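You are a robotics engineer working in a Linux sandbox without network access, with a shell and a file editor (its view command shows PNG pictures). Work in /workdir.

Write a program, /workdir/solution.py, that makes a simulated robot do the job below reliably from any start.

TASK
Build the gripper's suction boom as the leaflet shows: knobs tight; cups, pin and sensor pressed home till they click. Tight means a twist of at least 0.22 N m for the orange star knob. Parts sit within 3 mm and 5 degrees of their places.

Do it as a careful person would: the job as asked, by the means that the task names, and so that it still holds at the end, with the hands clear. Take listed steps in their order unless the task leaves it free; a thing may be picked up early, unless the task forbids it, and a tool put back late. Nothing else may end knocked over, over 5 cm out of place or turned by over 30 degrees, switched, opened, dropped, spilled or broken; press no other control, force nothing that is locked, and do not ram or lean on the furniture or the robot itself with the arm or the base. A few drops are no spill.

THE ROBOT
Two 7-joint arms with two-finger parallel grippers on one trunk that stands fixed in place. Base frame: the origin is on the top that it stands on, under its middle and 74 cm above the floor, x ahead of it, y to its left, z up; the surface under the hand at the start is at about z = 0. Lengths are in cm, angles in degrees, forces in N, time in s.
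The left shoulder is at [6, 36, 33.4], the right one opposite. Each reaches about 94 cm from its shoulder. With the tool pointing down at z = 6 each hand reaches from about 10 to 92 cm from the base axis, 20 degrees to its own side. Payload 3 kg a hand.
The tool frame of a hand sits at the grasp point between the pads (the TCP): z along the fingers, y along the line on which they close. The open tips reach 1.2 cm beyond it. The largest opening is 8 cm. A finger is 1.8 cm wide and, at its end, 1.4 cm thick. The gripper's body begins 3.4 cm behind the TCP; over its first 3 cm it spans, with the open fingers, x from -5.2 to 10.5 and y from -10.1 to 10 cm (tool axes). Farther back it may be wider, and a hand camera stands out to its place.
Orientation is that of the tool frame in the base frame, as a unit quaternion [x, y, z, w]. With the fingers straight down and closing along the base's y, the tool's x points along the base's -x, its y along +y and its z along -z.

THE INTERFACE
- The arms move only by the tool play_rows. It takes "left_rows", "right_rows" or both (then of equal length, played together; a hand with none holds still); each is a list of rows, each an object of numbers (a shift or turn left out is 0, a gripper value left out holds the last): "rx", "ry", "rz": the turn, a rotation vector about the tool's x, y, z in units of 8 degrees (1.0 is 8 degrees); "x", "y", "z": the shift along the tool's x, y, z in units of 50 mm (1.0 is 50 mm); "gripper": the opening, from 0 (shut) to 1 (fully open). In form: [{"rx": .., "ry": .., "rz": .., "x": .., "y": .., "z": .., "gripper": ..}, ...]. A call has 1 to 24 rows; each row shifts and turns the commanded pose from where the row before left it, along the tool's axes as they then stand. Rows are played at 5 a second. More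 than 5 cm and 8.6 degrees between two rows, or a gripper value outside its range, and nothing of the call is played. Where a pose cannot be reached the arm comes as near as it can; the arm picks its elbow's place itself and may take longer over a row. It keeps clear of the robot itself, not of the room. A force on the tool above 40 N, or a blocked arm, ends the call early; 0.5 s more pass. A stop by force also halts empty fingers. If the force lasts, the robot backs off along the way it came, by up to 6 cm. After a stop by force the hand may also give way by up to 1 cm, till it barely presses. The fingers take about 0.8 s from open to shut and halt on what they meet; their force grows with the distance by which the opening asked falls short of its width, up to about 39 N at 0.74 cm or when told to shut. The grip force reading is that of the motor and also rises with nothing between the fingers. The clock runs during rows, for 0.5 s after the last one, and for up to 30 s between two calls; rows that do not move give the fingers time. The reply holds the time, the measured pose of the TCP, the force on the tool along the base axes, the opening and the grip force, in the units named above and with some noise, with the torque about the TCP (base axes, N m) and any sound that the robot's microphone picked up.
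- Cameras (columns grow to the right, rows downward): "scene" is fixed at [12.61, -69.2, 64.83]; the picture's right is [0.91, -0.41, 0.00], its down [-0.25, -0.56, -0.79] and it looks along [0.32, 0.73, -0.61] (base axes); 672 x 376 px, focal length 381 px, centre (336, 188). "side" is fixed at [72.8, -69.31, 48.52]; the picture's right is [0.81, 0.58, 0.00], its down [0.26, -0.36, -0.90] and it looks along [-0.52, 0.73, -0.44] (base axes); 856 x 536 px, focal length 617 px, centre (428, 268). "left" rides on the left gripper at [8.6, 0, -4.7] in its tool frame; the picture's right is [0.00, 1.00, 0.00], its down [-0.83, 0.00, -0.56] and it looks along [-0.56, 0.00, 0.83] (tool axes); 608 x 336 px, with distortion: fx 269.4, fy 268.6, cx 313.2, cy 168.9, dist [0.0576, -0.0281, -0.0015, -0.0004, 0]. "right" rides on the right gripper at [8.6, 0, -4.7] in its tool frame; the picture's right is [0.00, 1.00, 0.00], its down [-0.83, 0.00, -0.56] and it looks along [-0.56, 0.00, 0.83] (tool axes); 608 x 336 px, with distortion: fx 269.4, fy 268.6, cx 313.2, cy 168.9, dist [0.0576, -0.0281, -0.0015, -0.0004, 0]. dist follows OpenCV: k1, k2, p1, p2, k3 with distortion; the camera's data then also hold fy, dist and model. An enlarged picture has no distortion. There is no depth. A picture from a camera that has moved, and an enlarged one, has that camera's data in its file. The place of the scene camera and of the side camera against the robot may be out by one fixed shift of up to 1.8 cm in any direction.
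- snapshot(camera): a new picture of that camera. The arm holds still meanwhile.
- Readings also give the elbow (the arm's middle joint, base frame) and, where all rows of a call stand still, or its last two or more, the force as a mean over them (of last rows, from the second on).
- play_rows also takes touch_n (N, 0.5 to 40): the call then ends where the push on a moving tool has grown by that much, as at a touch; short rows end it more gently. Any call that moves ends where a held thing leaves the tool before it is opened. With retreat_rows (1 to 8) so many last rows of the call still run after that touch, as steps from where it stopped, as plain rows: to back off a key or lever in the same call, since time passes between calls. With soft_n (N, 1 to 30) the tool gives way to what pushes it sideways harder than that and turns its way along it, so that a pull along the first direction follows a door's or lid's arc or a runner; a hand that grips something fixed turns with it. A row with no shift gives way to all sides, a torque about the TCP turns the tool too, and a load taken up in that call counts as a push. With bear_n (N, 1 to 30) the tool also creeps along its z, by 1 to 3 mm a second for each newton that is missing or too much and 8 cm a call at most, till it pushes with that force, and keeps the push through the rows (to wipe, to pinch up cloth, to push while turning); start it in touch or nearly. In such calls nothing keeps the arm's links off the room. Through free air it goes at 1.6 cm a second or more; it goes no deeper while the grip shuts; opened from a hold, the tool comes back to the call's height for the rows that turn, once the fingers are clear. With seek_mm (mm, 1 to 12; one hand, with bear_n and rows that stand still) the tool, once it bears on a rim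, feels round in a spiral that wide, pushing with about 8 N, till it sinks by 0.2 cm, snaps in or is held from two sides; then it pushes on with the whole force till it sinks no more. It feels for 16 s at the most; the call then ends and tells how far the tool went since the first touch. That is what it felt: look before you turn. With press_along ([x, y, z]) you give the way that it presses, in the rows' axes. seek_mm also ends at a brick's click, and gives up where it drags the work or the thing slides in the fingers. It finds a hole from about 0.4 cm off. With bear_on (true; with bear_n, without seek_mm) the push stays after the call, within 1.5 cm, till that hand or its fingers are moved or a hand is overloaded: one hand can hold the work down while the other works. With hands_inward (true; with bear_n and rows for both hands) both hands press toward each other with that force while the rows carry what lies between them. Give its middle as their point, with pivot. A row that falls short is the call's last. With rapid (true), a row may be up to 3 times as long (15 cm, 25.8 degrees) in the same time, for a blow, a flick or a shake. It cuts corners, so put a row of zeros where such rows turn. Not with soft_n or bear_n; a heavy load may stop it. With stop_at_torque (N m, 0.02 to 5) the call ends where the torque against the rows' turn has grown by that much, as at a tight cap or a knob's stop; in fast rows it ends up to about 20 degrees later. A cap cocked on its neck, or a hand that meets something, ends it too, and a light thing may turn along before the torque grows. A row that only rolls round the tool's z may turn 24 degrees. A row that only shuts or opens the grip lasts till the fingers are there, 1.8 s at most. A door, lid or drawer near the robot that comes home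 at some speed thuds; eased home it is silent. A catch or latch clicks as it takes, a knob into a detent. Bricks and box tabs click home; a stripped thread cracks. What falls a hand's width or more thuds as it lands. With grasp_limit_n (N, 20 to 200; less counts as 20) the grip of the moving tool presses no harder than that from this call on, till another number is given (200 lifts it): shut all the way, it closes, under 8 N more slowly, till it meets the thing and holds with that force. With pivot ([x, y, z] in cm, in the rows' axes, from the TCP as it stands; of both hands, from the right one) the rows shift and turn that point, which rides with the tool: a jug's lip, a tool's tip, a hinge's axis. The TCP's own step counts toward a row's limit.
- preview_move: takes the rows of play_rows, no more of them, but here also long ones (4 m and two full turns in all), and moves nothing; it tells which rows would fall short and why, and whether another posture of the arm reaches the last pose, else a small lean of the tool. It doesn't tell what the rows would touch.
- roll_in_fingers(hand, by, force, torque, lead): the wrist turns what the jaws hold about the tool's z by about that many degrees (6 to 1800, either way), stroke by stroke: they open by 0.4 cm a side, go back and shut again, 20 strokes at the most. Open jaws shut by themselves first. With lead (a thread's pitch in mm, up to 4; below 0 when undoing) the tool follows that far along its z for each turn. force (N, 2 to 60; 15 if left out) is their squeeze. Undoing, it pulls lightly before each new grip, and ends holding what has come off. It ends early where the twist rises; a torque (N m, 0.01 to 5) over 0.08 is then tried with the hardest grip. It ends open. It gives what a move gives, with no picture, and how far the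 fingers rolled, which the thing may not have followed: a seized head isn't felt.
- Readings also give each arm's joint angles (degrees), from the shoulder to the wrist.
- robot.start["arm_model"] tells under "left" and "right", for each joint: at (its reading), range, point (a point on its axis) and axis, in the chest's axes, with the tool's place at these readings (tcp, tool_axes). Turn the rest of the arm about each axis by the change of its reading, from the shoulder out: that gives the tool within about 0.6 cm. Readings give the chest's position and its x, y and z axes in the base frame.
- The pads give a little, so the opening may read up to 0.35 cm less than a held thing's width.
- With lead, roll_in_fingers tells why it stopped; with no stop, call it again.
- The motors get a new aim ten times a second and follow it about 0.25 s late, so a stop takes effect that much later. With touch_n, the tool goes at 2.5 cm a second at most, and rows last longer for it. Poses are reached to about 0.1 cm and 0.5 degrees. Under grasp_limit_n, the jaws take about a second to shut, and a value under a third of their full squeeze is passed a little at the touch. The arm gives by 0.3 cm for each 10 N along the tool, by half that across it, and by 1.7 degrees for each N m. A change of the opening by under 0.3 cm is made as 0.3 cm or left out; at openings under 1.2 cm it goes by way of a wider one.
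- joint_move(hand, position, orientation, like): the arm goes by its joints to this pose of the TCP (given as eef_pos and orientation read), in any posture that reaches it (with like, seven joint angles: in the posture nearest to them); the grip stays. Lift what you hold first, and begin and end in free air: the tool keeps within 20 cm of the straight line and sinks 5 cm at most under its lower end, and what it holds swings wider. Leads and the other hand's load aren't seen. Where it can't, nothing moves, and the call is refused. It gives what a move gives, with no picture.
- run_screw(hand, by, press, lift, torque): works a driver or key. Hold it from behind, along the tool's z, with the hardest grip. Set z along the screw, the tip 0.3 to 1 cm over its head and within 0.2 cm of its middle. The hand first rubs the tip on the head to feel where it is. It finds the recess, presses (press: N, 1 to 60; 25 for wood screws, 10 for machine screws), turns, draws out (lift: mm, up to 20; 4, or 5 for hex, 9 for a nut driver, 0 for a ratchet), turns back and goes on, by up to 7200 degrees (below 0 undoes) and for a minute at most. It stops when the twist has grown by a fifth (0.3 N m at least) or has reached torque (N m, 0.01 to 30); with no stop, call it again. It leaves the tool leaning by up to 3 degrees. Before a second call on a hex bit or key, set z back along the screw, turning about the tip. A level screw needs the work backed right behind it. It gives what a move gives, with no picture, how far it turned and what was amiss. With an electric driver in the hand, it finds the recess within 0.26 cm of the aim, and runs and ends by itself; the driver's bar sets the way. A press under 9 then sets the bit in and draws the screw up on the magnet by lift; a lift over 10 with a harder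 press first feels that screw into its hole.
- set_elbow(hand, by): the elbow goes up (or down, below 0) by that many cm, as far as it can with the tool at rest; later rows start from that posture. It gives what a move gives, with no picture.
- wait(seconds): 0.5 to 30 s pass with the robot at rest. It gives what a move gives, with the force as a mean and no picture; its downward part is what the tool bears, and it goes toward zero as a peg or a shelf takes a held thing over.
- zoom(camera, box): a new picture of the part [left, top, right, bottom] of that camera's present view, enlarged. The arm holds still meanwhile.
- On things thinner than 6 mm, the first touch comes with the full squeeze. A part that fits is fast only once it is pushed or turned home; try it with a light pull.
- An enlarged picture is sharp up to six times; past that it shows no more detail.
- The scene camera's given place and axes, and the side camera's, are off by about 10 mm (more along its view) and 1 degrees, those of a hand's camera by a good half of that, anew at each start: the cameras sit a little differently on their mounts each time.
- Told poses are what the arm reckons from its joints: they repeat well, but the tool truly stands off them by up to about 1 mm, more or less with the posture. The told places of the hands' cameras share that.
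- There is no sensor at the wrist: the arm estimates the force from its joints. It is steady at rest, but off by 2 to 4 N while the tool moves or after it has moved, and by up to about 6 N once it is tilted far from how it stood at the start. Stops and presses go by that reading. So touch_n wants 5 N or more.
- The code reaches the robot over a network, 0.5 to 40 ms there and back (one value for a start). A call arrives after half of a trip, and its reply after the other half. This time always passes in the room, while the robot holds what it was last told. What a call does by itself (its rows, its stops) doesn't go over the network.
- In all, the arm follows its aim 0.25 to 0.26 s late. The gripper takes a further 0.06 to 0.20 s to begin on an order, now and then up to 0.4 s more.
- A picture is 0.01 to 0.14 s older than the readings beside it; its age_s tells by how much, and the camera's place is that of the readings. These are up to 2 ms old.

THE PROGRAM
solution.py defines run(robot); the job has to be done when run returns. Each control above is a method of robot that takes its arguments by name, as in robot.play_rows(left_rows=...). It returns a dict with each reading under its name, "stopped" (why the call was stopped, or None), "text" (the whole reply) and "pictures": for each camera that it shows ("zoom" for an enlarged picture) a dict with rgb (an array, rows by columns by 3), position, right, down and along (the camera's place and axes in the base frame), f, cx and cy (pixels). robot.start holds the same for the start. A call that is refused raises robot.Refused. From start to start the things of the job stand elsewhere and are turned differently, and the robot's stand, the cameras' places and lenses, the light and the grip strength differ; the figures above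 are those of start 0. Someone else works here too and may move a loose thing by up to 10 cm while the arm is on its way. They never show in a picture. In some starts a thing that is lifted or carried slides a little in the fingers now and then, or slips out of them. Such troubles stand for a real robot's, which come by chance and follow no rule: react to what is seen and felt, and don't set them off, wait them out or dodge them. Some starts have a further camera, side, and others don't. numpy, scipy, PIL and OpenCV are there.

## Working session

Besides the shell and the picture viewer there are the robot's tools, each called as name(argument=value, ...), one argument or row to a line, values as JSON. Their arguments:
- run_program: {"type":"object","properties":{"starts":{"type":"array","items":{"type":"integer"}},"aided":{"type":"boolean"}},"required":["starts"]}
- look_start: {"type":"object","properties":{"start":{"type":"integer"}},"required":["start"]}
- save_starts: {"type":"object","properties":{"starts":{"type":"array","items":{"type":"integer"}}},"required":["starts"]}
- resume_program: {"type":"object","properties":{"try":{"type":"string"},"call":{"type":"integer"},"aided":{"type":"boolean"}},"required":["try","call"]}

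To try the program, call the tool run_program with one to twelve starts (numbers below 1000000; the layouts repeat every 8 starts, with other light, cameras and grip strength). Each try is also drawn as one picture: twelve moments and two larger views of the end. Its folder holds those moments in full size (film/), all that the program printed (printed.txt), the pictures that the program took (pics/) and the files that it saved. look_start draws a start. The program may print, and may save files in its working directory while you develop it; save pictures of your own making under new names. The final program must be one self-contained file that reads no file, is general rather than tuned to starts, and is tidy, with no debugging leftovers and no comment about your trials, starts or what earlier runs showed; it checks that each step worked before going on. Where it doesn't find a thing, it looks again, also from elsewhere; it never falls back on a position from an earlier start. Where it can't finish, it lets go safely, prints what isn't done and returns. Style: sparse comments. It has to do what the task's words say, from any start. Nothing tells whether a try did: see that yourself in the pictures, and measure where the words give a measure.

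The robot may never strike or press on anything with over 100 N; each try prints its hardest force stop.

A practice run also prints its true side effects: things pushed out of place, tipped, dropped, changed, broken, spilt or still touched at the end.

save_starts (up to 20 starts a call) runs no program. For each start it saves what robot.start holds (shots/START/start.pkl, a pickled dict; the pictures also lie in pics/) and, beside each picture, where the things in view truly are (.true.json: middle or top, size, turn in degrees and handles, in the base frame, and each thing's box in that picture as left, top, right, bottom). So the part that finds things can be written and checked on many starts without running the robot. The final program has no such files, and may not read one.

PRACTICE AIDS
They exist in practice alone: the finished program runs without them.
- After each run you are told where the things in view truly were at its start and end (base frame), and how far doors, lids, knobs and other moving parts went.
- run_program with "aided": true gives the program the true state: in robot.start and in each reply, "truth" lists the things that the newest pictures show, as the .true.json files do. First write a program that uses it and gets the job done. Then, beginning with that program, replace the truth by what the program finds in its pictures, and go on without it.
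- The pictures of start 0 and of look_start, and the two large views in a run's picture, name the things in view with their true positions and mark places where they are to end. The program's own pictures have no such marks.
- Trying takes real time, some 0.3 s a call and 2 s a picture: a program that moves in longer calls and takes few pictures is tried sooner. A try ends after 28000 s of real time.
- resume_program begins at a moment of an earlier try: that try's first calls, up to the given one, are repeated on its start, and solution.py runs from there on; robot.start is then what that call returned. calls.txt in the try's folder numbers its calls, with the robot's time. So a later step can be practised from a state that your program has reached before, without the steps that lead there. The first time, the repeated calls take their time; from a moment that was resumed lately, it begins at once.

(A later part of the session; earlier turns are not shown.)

View /workdir/runs/040_start50/film.png

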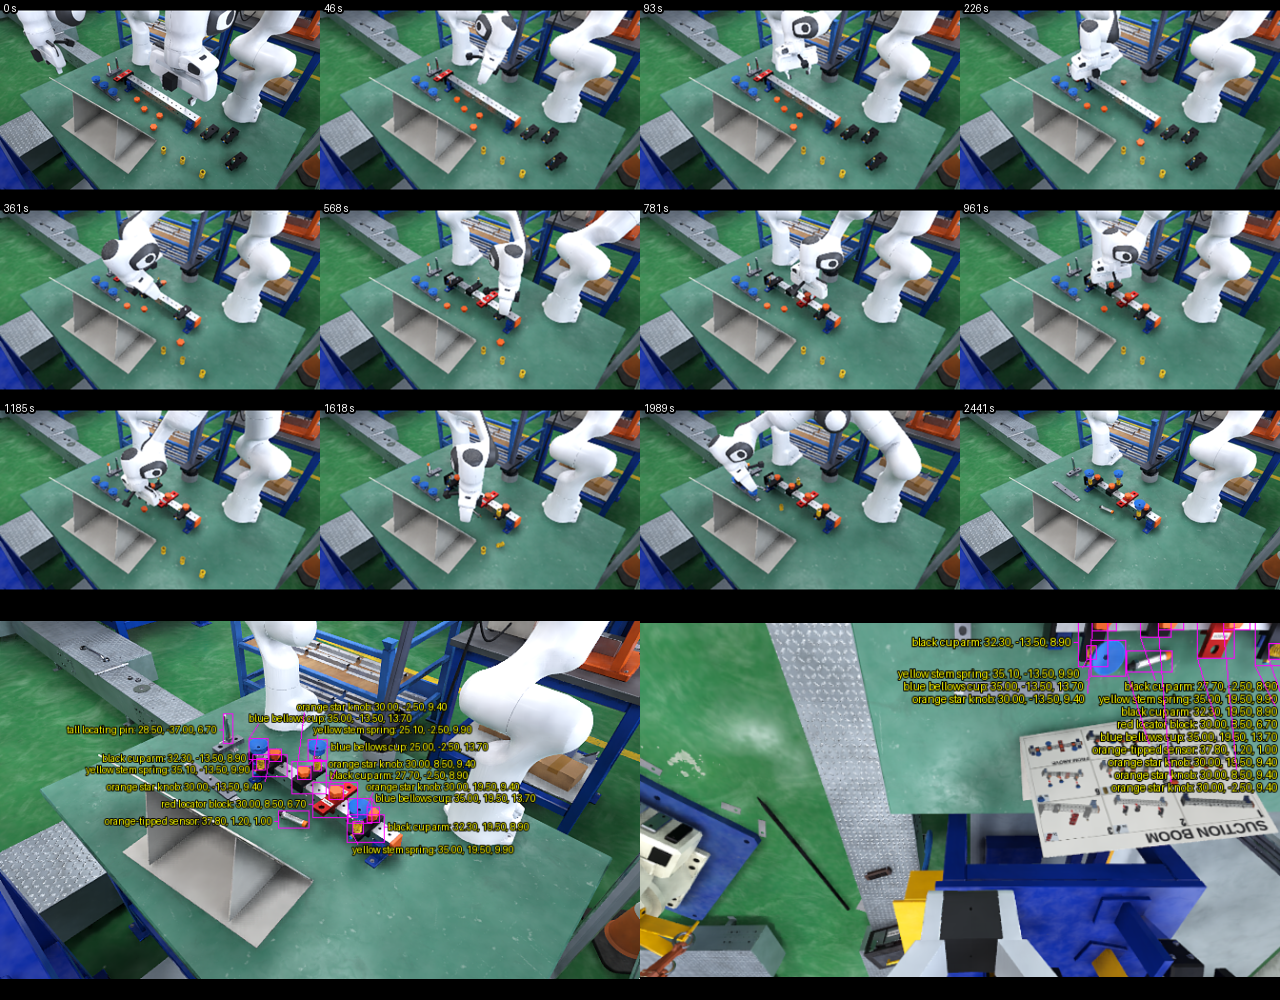

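```bash
cd /workdir; ls dev; wc -l dev/p*.py; cp -r dev dev_ctx11; cat dev/build.sh dev/release.sh dev/ed.py
```

```text
base.py
build.sh
cal0.py
cal1.py
dbg.py
ed.py
ev.sh
lg.sh
m1.py
m2.py
mont.py
p1_geom.py
p2_vision.py
p3_motion.py
p4_world.py
p5_plan.py
p6_job.py
rect.py
release.sh
release_ctx11.py
show.sh
sim.py
t1.py
t10.py
t11.py
t12.py
t13.py
t14.py
t15.py
t16.py
t17.py
t18.py
t19.py
t2.py
t20.py
t21.py
t22.py
t23.py
t24.py
t25.py
t26.py
t27.py
t28.py
t3.py
t4.py
t5.py
t6.py
t7.py
t8.py
t9.py
t_common.py
x1.py
x10.py
x11.py
x12.py
x2.py
x3.py
x4.py
x5.py
x6.py
x7.py
x8.py
x9.py
   339 dev/p1_geom.py
   296 dev/p2_vision.py
   297 dev/p3_motion.py
   271 dev/p4_world.py
   460 dev/p5_plan.py
   737 dev/p6_job.py
  2400 total
cd /workdir; cat dev/p1_geom.py dev/p2_vision.py dev/p3_motion.py dev/p4_world.py dev/p5_plan.py dev/p6_job.py dev/dbg.py $1 > solution.py; python -m py_compile solution.py
cd /workdir; cat dev/p1_geom.py dev/p2_vision.py dev/p3_motion.py dev/p4_world.py dev/p5_plan.py dev/p6_job.py | grep -v '^ *\(log\|check_truth\)(' > solution.py; python -m py_compile solution.py; grep -n 'log(\|check_truth\|dump(\|xyy' solution.py | grep -v 'np.log('
def sub(p, *pairs):
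    s = open(p).read()
    for a, b in pairs:
        assert s.count(a) == 1, (p, s.count(a), a)
        s = s.replace(a, b)
    open(p, 'w').write(s)
def cut(p, a, b, new):
    s = open(p).read(); i = s.index(a); j = s.index(b, i) if b else len(s)
    open(p, 'w').write(s[:i] + new + s[j:])
P1,P2,P3,P4,P5,P6=('dev/%s.py'%n for n in('p1_geom','p2_vision','p3_motion','p4_world','p5_plan','p6_job'))
```

```bash
cd /workdir; cat dev/p4_world.py
```

```text
# ---------------------------------------------------------------- what is where

COLOURS = {'block': 'red', 'cup': 'blue', 'knob': 'orange', 'spring': 'yellow', 'arm': 'black', 'sensor': 'steel', 'pin': 'steel'}
COUNTS = {'arm': 3, 'block': 1, 'knob': 4, 'spring': 3, 'cup': 3, 'sensor': 1, 'pin': 1}
SYMMETRY = {'arm': 360, 'block': 360, 'knob': 60}
RODS = ('sensor', 'pin')
LONG = ('arm', 'block', *RODS)
NEAREST_FENCE, FENCE_FROM_BOOM, ELBOW_RADIUS = 55, 64, 9


def on_table(shift, turn):
    return shift, shift, 0, 0, 0, turn


def move(things, motion):
    for thing in things:
        thing.pose = motion @ thing.pose


def best_views(pictures, thing, count=3):
    """The pictures that show most of the thing, those from straight above first."""
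    def worth(picture):
        eye = picture.camera[:3, 3] - thing.middle()
        return picture.shows(thing.points(2.5), []).mean() * (eye[2] / np.linalg.norm(eye)) ** 2

    return sorted(pictures, key=worth, reverse=True)[:count] if len(pictures) > count else pictures


def best_fit(guesses, pictures, others, spread, finalists=2):
    """Fits each group of things in guesses, and gives the group that matches best with its fit."""
    pictures = best_views(pictures, guesses[0][0])

    def run(groups, **effort):
        results = [(group, fit(group, pictures, others, spread, **effort)) for group in groups]
        for group, result in results:
            move(group, result.motion)
        return sorted(results, key=lambda item: -item[1].edge - 0.4 * item[1].colour)

    if len(guesses) > finalists:
        guesses = [group for group, _ in run(guesses, rounds=5, tries=120)[:finalists]]
    return run(guesses)[0]


def convincing(kind, result, strictness=1.0):
    least = {'pin': 0.11, 'sensor': 0.15, 'arm': 0.15, 'spring': 0.17}.get(kind, 0.22)
    return result.edge > least * strictness and result.colour > 0.45 and result.length > 2


def yaw_spread(thing, turn):
    return turn if thing.kind in SYMMETRY or lean(thing.pose) > 3 else 0


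def both_ways(things):
    middle = frame(*things[0].middle())
    return [things, [thing.at(middle @ frame(yaw=180) @ inverse(middle) @ thing.pose) for thing in things]]


def variants(thing):
    """The thing, and the turns of it that look much the same."""
    symmetry = SYMMETRY.get(thing.kind) if upright(thing) else None
    if symmetry == 360:
        return both_ways([thing.at(thing.pose)])
    return [[thing.at(thing.pose @ frame(yaw=yaw))] for yaw in ((0, symmetry / 2) if symmetry else (0,))]


def calibrate(hand, pictures, boom):
    """Finds how the hand's camera truly sits, and the boom's pose, from the holes in the boom's top; tells how many fit."""
    holes = np.array([(0, v, 7.0) for v in HOLES])
    spots = [dark_spots(p, 0.7 * p.f / (p.camera[2, 3] - 7) * abs(p.camera[2, 2])) for p in pictures]
    start, mount = boom.pose, hand.told_mount
    slack = np.array([1, 1, 1.5, 1, 1, 1, 5, 5, 5])

    def place(x):
        hand.mount, boom.pose = mount @ twist(x[:6]), start @ frame(x[6], x[7], 0, x[8])

    def misses(x, pairs):
        place(x)
        errors = [(p.project(carried(boom.pose, holes[k])) - at).ravel() * (p.camera[2, 3] - 7) / p.f
                  for p, (k, at) in zip(pictures, pairs)]
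        return np.concatenate([*errors, 0.05 * x / slack])

    def settle(x):
        for tolerance in (1.2, 0.6, 0.25):
            place(x)
            pairs = []
            for picture, found in zip(pictures, spots):
                apart = np.linalg.norm(picture.on_level(found, 7)[:, None] - carried(boom.pose, holes), axis=2)
                near = apart.min(1) < tolerance
                pairs.append((apart.argmin(1)[near], found[near]))
            x = least_squares(misses, x, args=(pairs,), loss='soft_l1', f_scale=0.04).x
        matched = (np.hypot(*misses(x, pairs)[:-9].reshape(-1, 2).T) < 0.08).sum()
        return matched - ((x / slack) ** 2).sum(), x

    starts = [np.insert(np.zeros(7), k, shift) for k in (0, 6) for shift in product((0, -1.1, 1.1), repeat=2)]
    matched, x = max(map(settle, starts), key=lambda result: result[0])
    place(x)
    return matched


class World:
    def __init__(self, hands):
        self.hands = hands
        self.fixed = [Thing('base', frame(*hand.shoulder[:2])) for hand in hands] + [Thing('pole', frame())]
        self.set_fence(max(NEAREST_FENCE, hands[0].pose[1, 3] + 14))
        self.loose, self.fitted, self.homes, self.phantoms, self.blanks = [], [], [], [], []
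        self.boom = self.leaflet = self.rack = None

    def set_fence(self, y):
        self.fence = Thing('fence', frame(30, y))
        self.hands[0].elbow_limit = y - ELBOW_RADIUS

    def things(self, *left_out):
        return [thing for thing in self.fixed + self.fitted + self.loose if thing not in left_out]

    def around(self, *left_out):
        return Obstacles([*self.things(*left_out), *self.phantoms, self.fence])

    def find_boom(self, pictures):
        def capped(boom):
            """How well the ends' colours bear out this way round."""
            return sum(sample(picture.colour(colour), picture.project(points)[None]).mean() for picture in pictures
                       for colour, points in Template(picture, [boom], self.fixed).colours if colour in ('orange', 'black'))

        for _, pose in sightings(Thing('boom', frame()), 'grey', pictures, self.fixed, range(-90, 90, 2), 0.35)[:3]:
            found = [best_fit([group], pictures, self.fixed, on_table(1.2, 1.5)) for group in both_ways([Thing('boom', pose)])]
            (boom,), result = max(found, key=lambda item: capped(*item[0]))
            log('boom', xyy(boom.pose), result[1:], [capped(*f[0]) for f in found])
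            if result.edge > 0.12 and result.colour > 0.55:
                self.boom = boom
                self.fixed.append(boom)
                self.set_fence(boom.pose[1, 3] + FENCE_FROM_BOOM)
                return

    def find_leaflet(self, pictures):
        sheet = np.mgrid[0:1, -19:20:38 / 7, 1.5:29:3].reshape(3, -1).T
        border = np.array([*((0, v, z) for v in (-23, 23) for z in range(1, 30, 3)), *((-2, v, -1) for v in range(-20, 21, 2))])
        poses = np.array([frame(x, y, 0.3, yaw, 30) for x, y, yaw in product(range(35, 71), range(-40, 51, 3), range(-40, 41, 4))])
        greys = [np.where(picture.silhouette([*picture.fingers, *self.fixed], 1), np.nan, picture.colour('grey')) for picture in pictures]

        def share(points, poses):
            points = points @ poses[:, :3, :3].transpose(0, 2, 1) + poses[:, None, :3, 3]
            values = np.hstack([sample(grey, picture.project(points), np.nan) for picture, grey in zip(pictures, greys)])
            return np.nansum(values, 1) / (np.isfinite(values).sum(1) + 20)

        scores, guesses = np.hstack([share(sheet, some) - share(border, some) for some in np.array_split(poses, 30)]), []
        for pose in poses[np.argsort(-scores)[:100]]:
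            if len(guesses) < 4 and all(gap(pose, other.pose) > 3 for other, in guesses):
                guesses.append([Thing('leaflet', pose)])
        if scores.max() > 0.4:
            (leaflet,), result = best_fit(guesses, pictures, self.fixed, on_table(1.2, 3))
            log('leaflet', xyy(leaflet.pose), result[1:], scores.max())
            if result.edge > 0.25 and result.colour > 0.55:
                self.leaflet = leaflet
                self.fixed.append(leaflet)

    def find_rack(self, pictures):
        for _, pose in sightings(Thing('sensor', frame(z=0.5)), 'orange', pictures, self.things(), [0], 0.1)[:3]:
            guesses = []
            for yaw in range(0, 360, 45):
                rack = shifted(pose, z=-0.5) @ frame(yaw=yaw) @ frame(-3)
                guesses.append([Thing('sensor', pose), Thing('pin', rack @ frame(-3, 0, 0.5)), Thing('rack', rack)])
            (sensor, pin, rack), result = best_fit(guesses, pictures, self.things(), on_table(0.8, 15))
            log('rack', xyy(rack.pose), result[1:])
            if result.edge > 0.12 and result.colour > 0.55:
                self.rack = rack
                self.fixed.append(rack)
                self.loose += [sensor, pin]
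                self.homes += [thing.at(shifted(home.pose)) for thing in (sensor, pin) for home in (sensor, pin)]
                return

    def in_bounds(self, thing):
        """Whether the thing is on the table and not behind the leaflet."""
        u, v, _ = carried(inverse(self.boom.pose), thing.middle())
        behind, aside, _ = carried(inverse(self.leaflet.pose), thing.middle())
        return -35 < u < 44 and -60 < v < 56.5 and (behind < 0 or abs(aside) > 24)

    def missing(self):
        """The kind of each part that is not accounted for."""
        return list((Counter(COUNTS) - Counter(thing.kind for thing in self.loose + self.fitted)).elements())

    def forget_gone(self, picture):
        """Drops the loose things that are not where the picture should show them, and tells whether there were any."""
        known = list(self.loose)
        for thing in known:
            template = Template(picture, [thing], self.things(thing))
            whole = sum(map(len, paint(thing.pieces, template.grain).values()))
            if thing.kind not in RODS and template.count > 0.5 * whole and template.match(np.eye(4)[None], 1)[1][0] < 0.4:
                log('GONE', thing.kind, xyy(thing.pose))
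                self.loose.remove(thing)
        return self.loose != known

    def find_standing(self, pictures):
        """Finds the parts that stand upright on the table or on their strip."""
        for kind in ('block', 'cup', 'knob', 'spring', 'arm'):
            symmetry = SYMMETRY.get(kind, 0)
            rest = Thing(kind, frame(z=0.8 * (kind == 'cup')))
            yaws = range(0, 360, 10) if symmetry == 360 else [0]
            for score, pose in sightings(rest, COLOURS[kind], pictures, self.things(), yaws, 0.25)[:10]:
                guess = Thing(kind, pose)
                if distance(self.things(), guess.middle()) < 0.3 or not self.in_bounds(guess):
                    continue
                guesses = variants(guess)
                (thing,), result = best_fit(guesses, pictures, self.things(), on_table(0.9, 12 * bool(symmetry)))
                sound = distance(self.things(), thing.points()).min() > -0.7
                log(kind, xyy(thing.pose), round(score, 2), np.round(result[1:], 2), sound)
                if result.edge > 0.25 and result.colour > 0.45 and sound:
                    self.loose.append(thing)

    def is_new(self, thing):
        """Whether the thing is neither a known one nor where the jaws have come up empty time and again."""
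        def near(others, reach):
            return sum(other.kind == thing.kind and math.dist(thing.middle(), other.middle()) < reach for other in others)

        return self.in_bounds(thing) and not near(self.loose + self.fitted, 1.6) and near(self.blanks, 4) < 3

    def leads(self, kind, pictures):
        """Where the pictures suggest that a missing part is, on the table, on the boom or in a seat; best first."""
        colour = COLOURS[kind]
        alike = {'steel', 'grey', 'black'} if colour in ('steel', 'black') else {colour}
        high = [Thing('', thing.pose, pieces) for thing in self.things()
                if (pieces := tuple(piece for piece in thing.pieces
                                    if piece.colour in alike or thing.pose[2, 3] + piece.z1 > 8.4))]
        patches = []
        for level, known in ((0, self.things()), (7, high)):
            for rest in rests(kind):
                yaws = range(0, 360, 12) if kind in LONG or lean(rest.pose) > 3 else [0]
                patches += [(score - level / 70, rest.at(pose))
                            for score, pose in sightings(rest.moved(frame(z=level)), colour, pictures, known, yaws, 0.12)[:12]
                            if not level or distance([self.boom, *self.fitted], rest.at(pose).middle(), 4.0) < 3]
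        guesses = []
        for _, guess in sorted(patches, key=lambda patch: -patch[0]):
            rivals = sum(math.dist(guess.middle(), other.middle()) < 3 for other in guesses)
            if rivals < len(RESTS[kind]) and self.is_new(guess):
                guesses.append(guess)
        guesses = guesses[:12] + [place.at(place.pose) for place in self.homes + self.phantoms if place.kind == kind and self.is_new(place)]
        if kind in RODS:
            guesses += islice(filter(self.is_new, (Thing(kind, pose) for pose in posts(pictures, self.things()))), 5)
        results = []
        for guess in guesses:
            result = fit([guess], best_views(pictures, guess), self.things(), on_table(0.5, yaw_spread(guess, 10)), rounds=6, tries=150)
            if convincing(kind, result, 0.5) and self.is_new(guess.moved(result.motion)):
                results.append((result.edge + 0.4 * result.colour * bool(paint(guess.pieces, 1.0)), guess.moved(result.motion)))
        log('LEADS', kind, [(round(s, 2), g.middle().round(1).tolist(), round(lean(g.pose))) for s, g in sorted(results, key=lambda r: -r[0])[:6]])
        return [guess for _, guess in sorted(results, key=lambda result: -result[0])]

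    def recognise(self, lead, pictures):
        """The part as close pictures show it near the lead, however it lies, and the fit."""
        kind, others = lead.kind, self.things(lead)
        x, y, z = lead.middle()
        heights = np.arange(z + 0.4, 0, -0.2).round(1)
        under = distance(others, np.c_[heights * 0 + x, heights * 0 + y, heights]) < 0
        guesses = [lead.moved(frame(z=lift)) for lift in ((0, 0.7) if upright(lead) and z > 5 else (0,))]
        for level, rest in product({0, heights[under].max(initial=0)}, rests(kind)):
            turns = (0, 180) if kind in LONG else range(0, 360, 45) if lean(rest.pose) > 3 else (0, 30)[:1 + (kind == 'knob')]
            x0, y0 = lead.pose[:2, 0 if kind in SYMMETRY else 2]
            yaw = math.degrees(math.atan2(y0, x0))
            guesses += [rest.moved(frame(x, y, level, yaw + turn)) for turn in turns]
        guesses = [guess for guess in guesses if guess.kind != 'pin' or upright(guess)
                   or (distance(others, guess.points()) < -0.2).mean() < 0.15] or guesses
        spread = on_table(0.6, 8 if kind in LONG else 18)
        (found,), result = best_fit([[guess] for guess in guesses], pictures, others, spread, 4)
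        if kind != 'pin' and not convincing(kind, result, 1.4):
            tipped = [[found.moved(frame(*found.middle()) @ twist(np.r_[0, 0, 0.3, turn]) @ frame(*-found.middle()))]
                      for turn in np.vstack([np.eye(3), -np.eye(3)]) * 18]
            (askew,), free = best_fit(tipped, pictures, others, (0.4, 0.4, 0.4, 14, 14, 14))
            log('ASKEW', xyy(askew.pose), np.round(free[1:], 2))
            if free.edge > 1.5 * result.edge and askew.points()[:, 2].min() > -0.2:
                found, result = askew, free
        log('RECOGNISE', kind, found.middle(), xyy(found.pose)[3:], np.round(result[1:], 2))
        return found, result
```

```bash
cd /workdir; cat dev/p6_job.py | head -380
```

```text
# ---------------------------------------------------------------- the job

# Height above its seat at which a part is clear of what takes it, and at which it is due to stop.
ENTRY = {'arm': (2.0, 0.0), 'block': (2.0, 0.0), 'knob': (0.8, 0.65), 'spring': (4.3, 0.0), 'cup': (0.9, 0.1),
         'sensor': (1.1, 0.1), 'pin': (1.1, 0.1)}
# A knob goes down by FEED for each degree, and has about THREAD degrees to go.
FEED, THREAD, FIRST_TURN = 0.125 / 360, 1900, 24
SURVEY = ((28, 42, -34), (42, 42, -25), (44, 8, -20), (28, 8, -34))
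# Views of the boom for the calibration: distance, turn of the hand against its heading, and its tilt.
SIGHTS = ((30, 0, -34), (18, 0, -34), (22, 0, -5), (20, -60, -20), (26, -110, -34), (18, -150, -15), (20, 70, -25))
# The leaflet's steps: a part, its stud counted from the orange end, and its place on the boom or on that stud's saddle.
Step = namedtuple('Step', 'kind stud place')
STEPS = [*(Step('arm', n, (0, STUDS[n - 1], 5.2, 180 * (n == 3))) for n in (1, 3, 4)), Step('block', 2, (0, STUDS[1], 5.2)),
         *(Step('knob', n, (0, 0, 3)) for n in (1, 2, 3, 4)), *(Step('spring', n, (5, 0, 3)) for n in (1, 3, 4)),
         *(Step('cup', n, (5, 0, 6.4)) for n in (1, 3, 4)), Step('sensor', 2, (5, 0, 1.9)), Step('pin', 2, (-5, 0, 1.9))]
SADDLES = {step.stud: step for step in STEPS[:4]}


class Job:
    def __init__(self, robot):
        self.hands = [Hand(robot, 'left'), Hand(robot, 'right')]
        self.world, self.refused = World(self.hands), robot.Refused
        self.busy = list(self.hands)
        self.mounted, self.measured = {}, None
        self.failed, self.doubts, self.remarks = [], [], []
        self.tidied, self.unfound = Counter(), 0

    # moving about

    def travel(self, hand, goal, opening=None):
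        self.clear_for(hand)
        self.move(hand, goal, opening)

    def move(self, hand, goal, opening=None, retries=2):
        around = self.world.around()
        if hand.bumped:
            hand.feel(way_out(hand, around), 0.5, 15)
        if not hand.elbow_clear(hand.joints, [hand.aim], 10)[0]:
            hand.swing_elbow([])
        poses = route(hand, goal, around, max(opening or 0, hand.opening))
        if poses is None:
            raise Trouble(f'no free way for the {hand.side} hand')
        try:
            hand.journey(poses, opening)
        except OutOfReach:
            if not retries:
                raise
            hand.swing_elbow([])
            self.move(hand, goal, opening, retries - 1)

    def clear_for(self, hand):
        for other in self.busy:
            if other is not hand:
                self.park(other)
        self.busy = [hand]

    def park(self, hand):
        self.move(hand, hand.from_polar(30, 0, 62))

    def look_at(self, hands, point, fault, spans=(21, 27, 34)):
        """Aims one of the hands' cameras at the point and gives that hand; fault(hand, pose, sight line) rates a view."""
        options = []
        for hand, span, tilt, yaw in product(hands, spans, (-48, -34, -20, -5, 10, 22), range(0, 360, 15)):
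            pose = hand.viewing(point, span, yaw, tilt)
            cost = hand.strain(pose) + (span - spans[0]) / 6 + 0.7 * (hand not in self.busy)
            if cost < math.inf:
                line = frame(yaw=yaw, pitch=-tilt - CAMERA_TILT)[:3, 2]
                options.append((cost + fault(hand, pose, tuple(line)), hand, pose))
        tries, around = Counter(), self.world.around()
        for _, hand, pose in sorted(options, key=lambda option: option[0]):
            if tries[hand] < 8 and hand.room(around, [pose], hand.opening) > 1.2:
                tries[hand] += 1
                with suppress(Trouble):
                    self.travel(hand, pose)
                    return hand
        raise Trouble('no hand finds a place to look from')

    def look_down(self, hand, point, near=None, hidden=lambda line: 0):
        """Brings the camera over the point, with the hand turned much as in the pose near."""
        roll = hand.polar(hand.aim if near is None else near)[3]
        self.look_at([hand], point, lambda _, pose, line: (
            angle(line, UP) / 10 + abs(hand.polar(pose)[3] - roll) / 100 + 8 * hidden(line)))

    def hiding(self, thing):
        """A function that tells what share of the thing is hidden along a sight line."""
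        points, others = thing.points(1.0)[::3], self.world.things(thing)
        rays = np.arange(0.5, 14, 0.5)[:, None]
        return lru_cache(None)(lambda line: (distance(others, points[:, None] + rays * line, 0.0).min(1) < -0.1).mean())

    # finding things

    def overview(self, shift=0.0):
        pictures = []
        for hand in self.hands:
            for x, y, tilt in SURVEY:
                view = hand.viewing((x + shift, (y + 2 * shift) * hand.outward, 0), 44, 5 * shift, tilt)
                self.travel(hand, hand.eased(view), FULL_OPENING)
                pictures.append(hand.picture())
        return pictures

    def calibrate(self, hand, pictures):
        boom = self.world.boom
        pictures = [picture for picture in pictures if picture.hand is hand]
        middle = carried(boom.pose, (0, 0, 7))
        heading = hand.polar(frame(*middle) @ DOWN)[1]
        for span, turn, tilt in SIGHTS:
            try:
                self.travel(hand, hand.eased(hand.viewing(middle, span, heading + turn * hand.outward, tilt)))
            except Trouble:
                continue
            pictures.append(hand.picture([Thing('boom', boom.pose, (box(-2, 2, -9, 9, 7, 7),))]))
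        matched = calibrate(hand, pictures, boom)
        log('CAL', hand.side, matched, (inverse(hand.told_mount) @ hand.mount)[:3, 3], turn_between(hand.told_mount, hand.mount), xyy(boom.pose))
        if matched < 25:
            raise Trouble(f'the {hand.side} camera could not be calibrated')

    def survey(self):
        world, pictures = self.world, []
        for shift in (0, -4, 4):
            pictures += self.overview(shift)
            if not world.boom:
                world.find_boom(pictures)
            if world.boom and not world.leaflet:
                world.find_leaflet(pictures)
            if world.leaflet:
                break
        else:
            raise Trouble('the boom or the leaflet was not found')
        for hand in reversed(self.hands):
            self.calibrate(hand, pictures)
        world.find_rack(pictures)
        world.find_standing(pictures)
        cups = [cup.at(cup.pose) for cup in world.loose if cup.kind == 'cup']
        world.fixed += [Thing('strip', shifted(cup.pose, z=-0.8)) for cup in cups]
        world.homes += cups

    def glance(self, hand, point):
        self.look_at([hand], point, lambda _, pose, line: angle(line, UP) / 10, (34, 28, 42))
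        return [hand.picture()]

    def side_views(self):
        """Pictures that show what is under the boom and under the parts on it."""
        boom, pictures = self.world.boom.pose, []
        for side, v in product((-1, 1), (-15, 0, 15)):
            wanted = boom[:3, :3] @ (0.83 * side, 0, 0.56)
            with suppress(Trouble):
                hand = self.look_at(self.hands, carried(boom, (side, v, 1)), lambda _, pose, line: angle(line, wanted) / 4)
                pictures.append(hand.picture())
        return pictures

    def doubt(self, thing):
        """Takes the thing off the lists until it has been identified anew."""
        for things in (self.world.loose, self.world.fitted):
            if thing in things:
                things.remove(thing)
        self.doubts.append(thing)

    def identify(self, lead):
        """Looks at the lead from two directions, and enters the part if it is there."""
        world, hidden, pictures = self.world, self.hiding(lead), []

        def fault(hand, pose, line):
            alike = sum(max(0, 30 - angle(line, -picture.camera[:3, 2])) for picture in pictures)
            return 8 * hidden(line) + angle(line, UP) / 25 + alike / 7

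        world.phantoms.append(lead)
        with suppress(Trouble):
            for _ in range(2):
                pictures.append(self.look_at(self.hands, lead.middle(), fault).picture([lead], 2.5))
        world.phantoms.remove(lead)
        if pictures:
            part, result = world.recognise(lead, pictures)
            check_truth(part, pictures[-1])
            if convincing(part.kind, result) and world.is_new(part):
                self.enter(part)

    def enter(self, part):
        step = self.step_at(part)
        slipped_on = step and part.kind in ('arm', 'block', 'spring') and gap(part.pose, self.seat(step)) < 0.4
        if step in self.mounted or slipped_on:
            self.mounted[step] = part
        (self.world.fitted if step in self.mounted else self.world.loose).append(part)
        log('ENTER', part.kind, part.middle(), step, step in self.mounted)

    def stuck(self):
        """Whether no part for the next step is known."""
        return any(all(thing.kind != step.kind for thing in self.world.loose) for step in self.open_steps()[:1])

    def lacking(self):
        return len(self.world.missing()) > self.unfound or self.stuck()

    def search(self):
        """Looks for the parts that are not accounted for: where they were last, then farther afield."""
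        world, hand = self.world, self.busy[-1]
        last = (self.doubts[0].middle() if self.doubts else hand.aim[:3, 3]) * (1, 1, 0)
        with suppress(Trouble):
            self.move(hand, shifted(hand.aim, z=max(0, 24 - hand.aim[2, 3])))
        world.phantoms = [Thing(step.kind, self.seat(step)) for step in self.open_steps()
                          if step.kind in world.missing() and self.host(step)]
        try:
            while self.doubts:
                self.identify(self.doubts.pop())
            for look in (lambda: self.glance(hand, last), self.overview, self.side_views,
                         lambda: self.overview(-4), lambda: self.overview(4)):
                if self.lacking():
                    with suppress(Trouble):
                        self.follow_up(look())
        finally:
            world.phantoms = []
        self.unfound = len(world.missing())

    def follow_up(self, pictures):
        world = self.world
        for picture in pictures:
            world.forget_gone(picture)
        if not world.rack:
            world.find_rack(pictures)
        for kind in dict.fromkeys(world.missing()):
            for lead in world.leads(kind, pictures)[:3 + world.missing().count(kind) + 3 * (kind in RODS)]:
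                if kind in world.missing() and world.is_new(lead):
                    self.identify(lead)

    def examine(self, hand, thing, near=None):
        """Measures the thing's pose from above."""
        world = self.world
        if upright(thing):
            self.look_down(hand, carried(thing.pose, (thing.pieces[0].u, 0, thing.pieces[0].z1)), near)
        else:
            self.look_down(hand, thing.middle(), near, self.hiding(thing))
        if thing in world.loose and world.forget_gone(hand.picture()):
            raise Trouble('something has been moved')
        picture = hand.picture([thing])
        guesses = variants(thing) if thing in world.loose else [[thing.at(thing.pose)]]
        (found,), result = best_fit(guesses, [picture], world.things(thing), on_table(0.4, yaw_spread(thing, 6)))
        log('EXAMINE', thing.kind, xyy(thing.pose), '->', xyy(found.pose), np.round(result[1:], 2))
        check_truth(found, picture)
        if not convincing(thing.kind, result, 0.75):
            self.doubt(thing)
            raise Trouble(f'the {thing.kind} is not where it was')
        thing.pose = found.pose
        return picture

    def host(self, step):
        """What the step's part goes onto, if that is in its place."""
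        if step in SADDLES.values():
            return self.world.boom
        saddle = self.mounted.get(SADDLES[step.stud])
        return saddle if saddle in self.world.fitted else None

    def seat(self, step):
        return (self.host(step).pose if self.host(step) else self.seat(SADDLES[step.stud])) @ frame(*step.place)

    def step_at(self, part):
        """The open step at whose seat the part stands, if there is one."""
        for step in self.open_steps():
            if step.kind == part.kind and self.host(step) and part.pose[2, 2] > 0.99:
                x, y, z = carried(inverse(self.seat(step)), part.pose[:3, 3])
                turned = step in SADDLES.values() and angle(part.pose[:3, 0], self.seat(step)[:3, 0]) > 8
                if math.hypot(x, y) < 0.6 and abs(z) < 1.5 and not turned:
                    return step
        return None

    def measure(self, hand, step):
        """Measures the step's seat with the hand that is to work there."""
        host = self.host(step)
        if self.measured == (hand, step):
            return
        if host is self.world.boom:
            self.look_down(hand, carried(self.seat(step), (0, 0, 1.8)))
            v = step.place[1]
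            picture = hand.picture([Thing('boom', host.pose, (box(-2, 2, v - 6, v + 6, 7, 7),))])
            result = fit([host], [picture], self.world.things(host), on_table(0.1, 0))
            log('BOOM', xyy(host.pose), result.motion[:3, 3], np.round(result[1:], 2))
            if result.edge > 0.2:
                move([host], result.motion)
        else:
            self.examine(hand, host)
        self.measured = (hand, step)

    # choosing what to do

    def first_reachable(self, offers):
        """The first of the plans that the arm can follow and that is unlike those that failed, or None."""
        def fresh(plan):
            pose = pick_pose(plan.part.pose, plan.grasp)
            return not any(hand is plan.hand and gap(pose, other) < 1 and np.linalg.norm(turn_between(pose, other)) < 20
                           for hand, other in self.failed)

        for plan in islice(filter(fresh, offers), 60):
            hand, grasp = plan.hand, plan.grasp
            self.clear_for(hand)
            pose = pick_pose(plan.part.pose, grasp)
            above = shifted(pose, *plan.way * APPROACH)
            if grasp.use == 'drag':
                rest = [pose @ held_at(grasp) for pose in (*between(plan.part.pose, plan.seat, 3), shifted(plan.seat, z=APPROACH))]
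            else:
                down = place_poses(plan.part.kind, grasp, plan.seat, plan.final)
                rest = [above, *hand.arc(above, down[0])[::-2][::-1], *down[2:]]
            if hand.reaches([*hand.arc(hand.aim, above)[::-2][::-1], pose, *rest]):
                return plan
        self.failed.clear()
        return None

    def offers(self, parts, seat, detours):
        """Plans for any of the parts, the cheapest first; each detour that was made makes another one dearer."""
        planners = [Planner(self.hands, self.world, part, seat) for part in parts]

        def merged(method):
            return heapq.merge(*(islice(method(planner, self.hands), 40) for planner in planners), key=lambda plan: plan.cost)

        direct = list(merged(Planner.direct))
        easy = [plan for plan in direct if plan.cost < 4.5 + 2 * detours][:20]
        yield from easy
        yield from heapq.merge(direct[len(easy):], merged(Planner.indirect),
                               key=lambda plan: plan.cost + 3 * detours * (plan.grasp.use == 'drag'))

    # handling parts

    def approach(self, plan, replan):
        """Measures the part, plans anew, and brings the open hand close to it."""
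        hand, part, world = plan.hand, plan.part, self.world
        above = self.examine(hand, part, pick_pose(part.pose, plan.grasp))
        plan = self.first_reachable(replan())
        if not plan:
            raise Trouble(f'the {hand.side} hand cannot get at the {part.kind}')
        log('PLAN', part.kind, hand.side, 'mount' if plan.final else 'stage', round(plan.cost, 2), np.array(plan.grasp[:8]), plan.grasp.use, np.array(plan.grasp.hold or plan.grasp.roll), 'lean %.0f %.0f' % (lean(pick_pose(part.pose, plan.grasp)), lean(plan.seat @ held_at(plan.grasp))), plan.way, xyy(plan.seat))
        self.failed.append((hand, pick_pose(part.pose, plan.grasp)))
        self.travel(hand, shifted(pick_pose(part.pose, plan.grasp), *plan.way * APPROACH), wide(part.kind, plan.grasp, True))
        close = hand.picture([part])
        last = fit([part], [close], world.things(part), on_table(0.15, yaw_spread(part, 2)))
        log('LAST', last.motion[:2, 3] + (last.motion[:2, :2] - np.eye(2)) @ part.pose[:2, 3], np.round(last[1:], 2))
        check_truth(part.at(last.motion @ part.pose), close)
        if last.length > 3 and last.colour < (0.45 if last.edge < 0.13 else 0.25):
            self.doubt(part)
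            raise Trouble(f'the {part.kind} has been moved')
        move([part], fit([part], [above, close], world.things(part), on_table(0.1, yaw_spread(part, 1))).motion)
        hand.go([shifted(pick_pose(part.pose, plan.grasp), *plan.way * APPROACH)], rest=0)
        return plan

    def drag(self, plan):
        hand, part, tips = plan.hand, plan.part, held_at(plan.grasp)
        if not hand.feel(shifted(part.pose @ tips, z=0.25), 0.4, 8):
            hand.play([hand.aim] * 10, rest=0, bear_n=9, bear_on=True)
            hand.aim = part.pose @ tips
            hand.play(between(hand.aim, plan.seat @ tips, 0.15), bear_n=9, bear_on=True)
            hand.aim = hand.pose
            part.pose = shifted(part.pose, *(hand.aim - part.pose @ tips)[:2, 3])
        hand.go([shifted(hand.aim, z=APPROACH)], step=1.0)
        self.examine(hand, part)

    def take(self, plan):
        hand, part, grasp = plan.hand, plan.part, plan.grasp
        start = hand.aim
        blocked = hand.feel(pick_pose(part.pose, grasp), 0.5, 8)
        if not blocked:
            hand.play([hand.aim], rest=1)
            hand.grip(0, grasp_limit_n=200)
        if blocked or hand.opening < 0.6 or abs(hand.opening - grasp.width) > (0.4 if plan.final or not grasp.hold else 9):
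            self.doubt(part)
            self.world.blanks += [part] * (hand.opening < 0.6)
            hand.grip(wide(part.kind, grasp, True))
            hand.go([start], step=1.0)
            raise Trouble(f'the {part.kind} was not gripped')
        self.world.loose.remove(part)
        part.pose = swung(part.pose, grasp)
        hand.load, hand.held_width, hand.origin = part, hand.opening, plan._replace(seat=part.pose)
        if plan.way[2] < 0.5:
            hand.origin = plan._replace(seat=shifted(part.pose, *plan.way[:2] * APPROACH), way=UP)
        self.note_hold(plan)
        hand.go([shifted(hand.aim, *plan.way * 1.5)], step=0.3, rest=0)
        hand.go([shifted(hand.aim, *plan.way * (APPROACH - 1.5))], step=1.5)

    def note_hold(self, plan):
        """Measures the gripped part before it is lifted, and notes how it looks in the fingers."""
        hand, part = plan.hand, plan.part
        picture = hand.picture([part], 1.5)
        spread = (0.3 if plan.grasp.skew else 0.05, 0.08, 0, 0, 0, yaw_spread(part, 1.5) * (part.kind not in RODS))
        result = fit([part], [picture], self.world.things(), spread, levelled(picture.tool))
        check_truth(part, picture)
```

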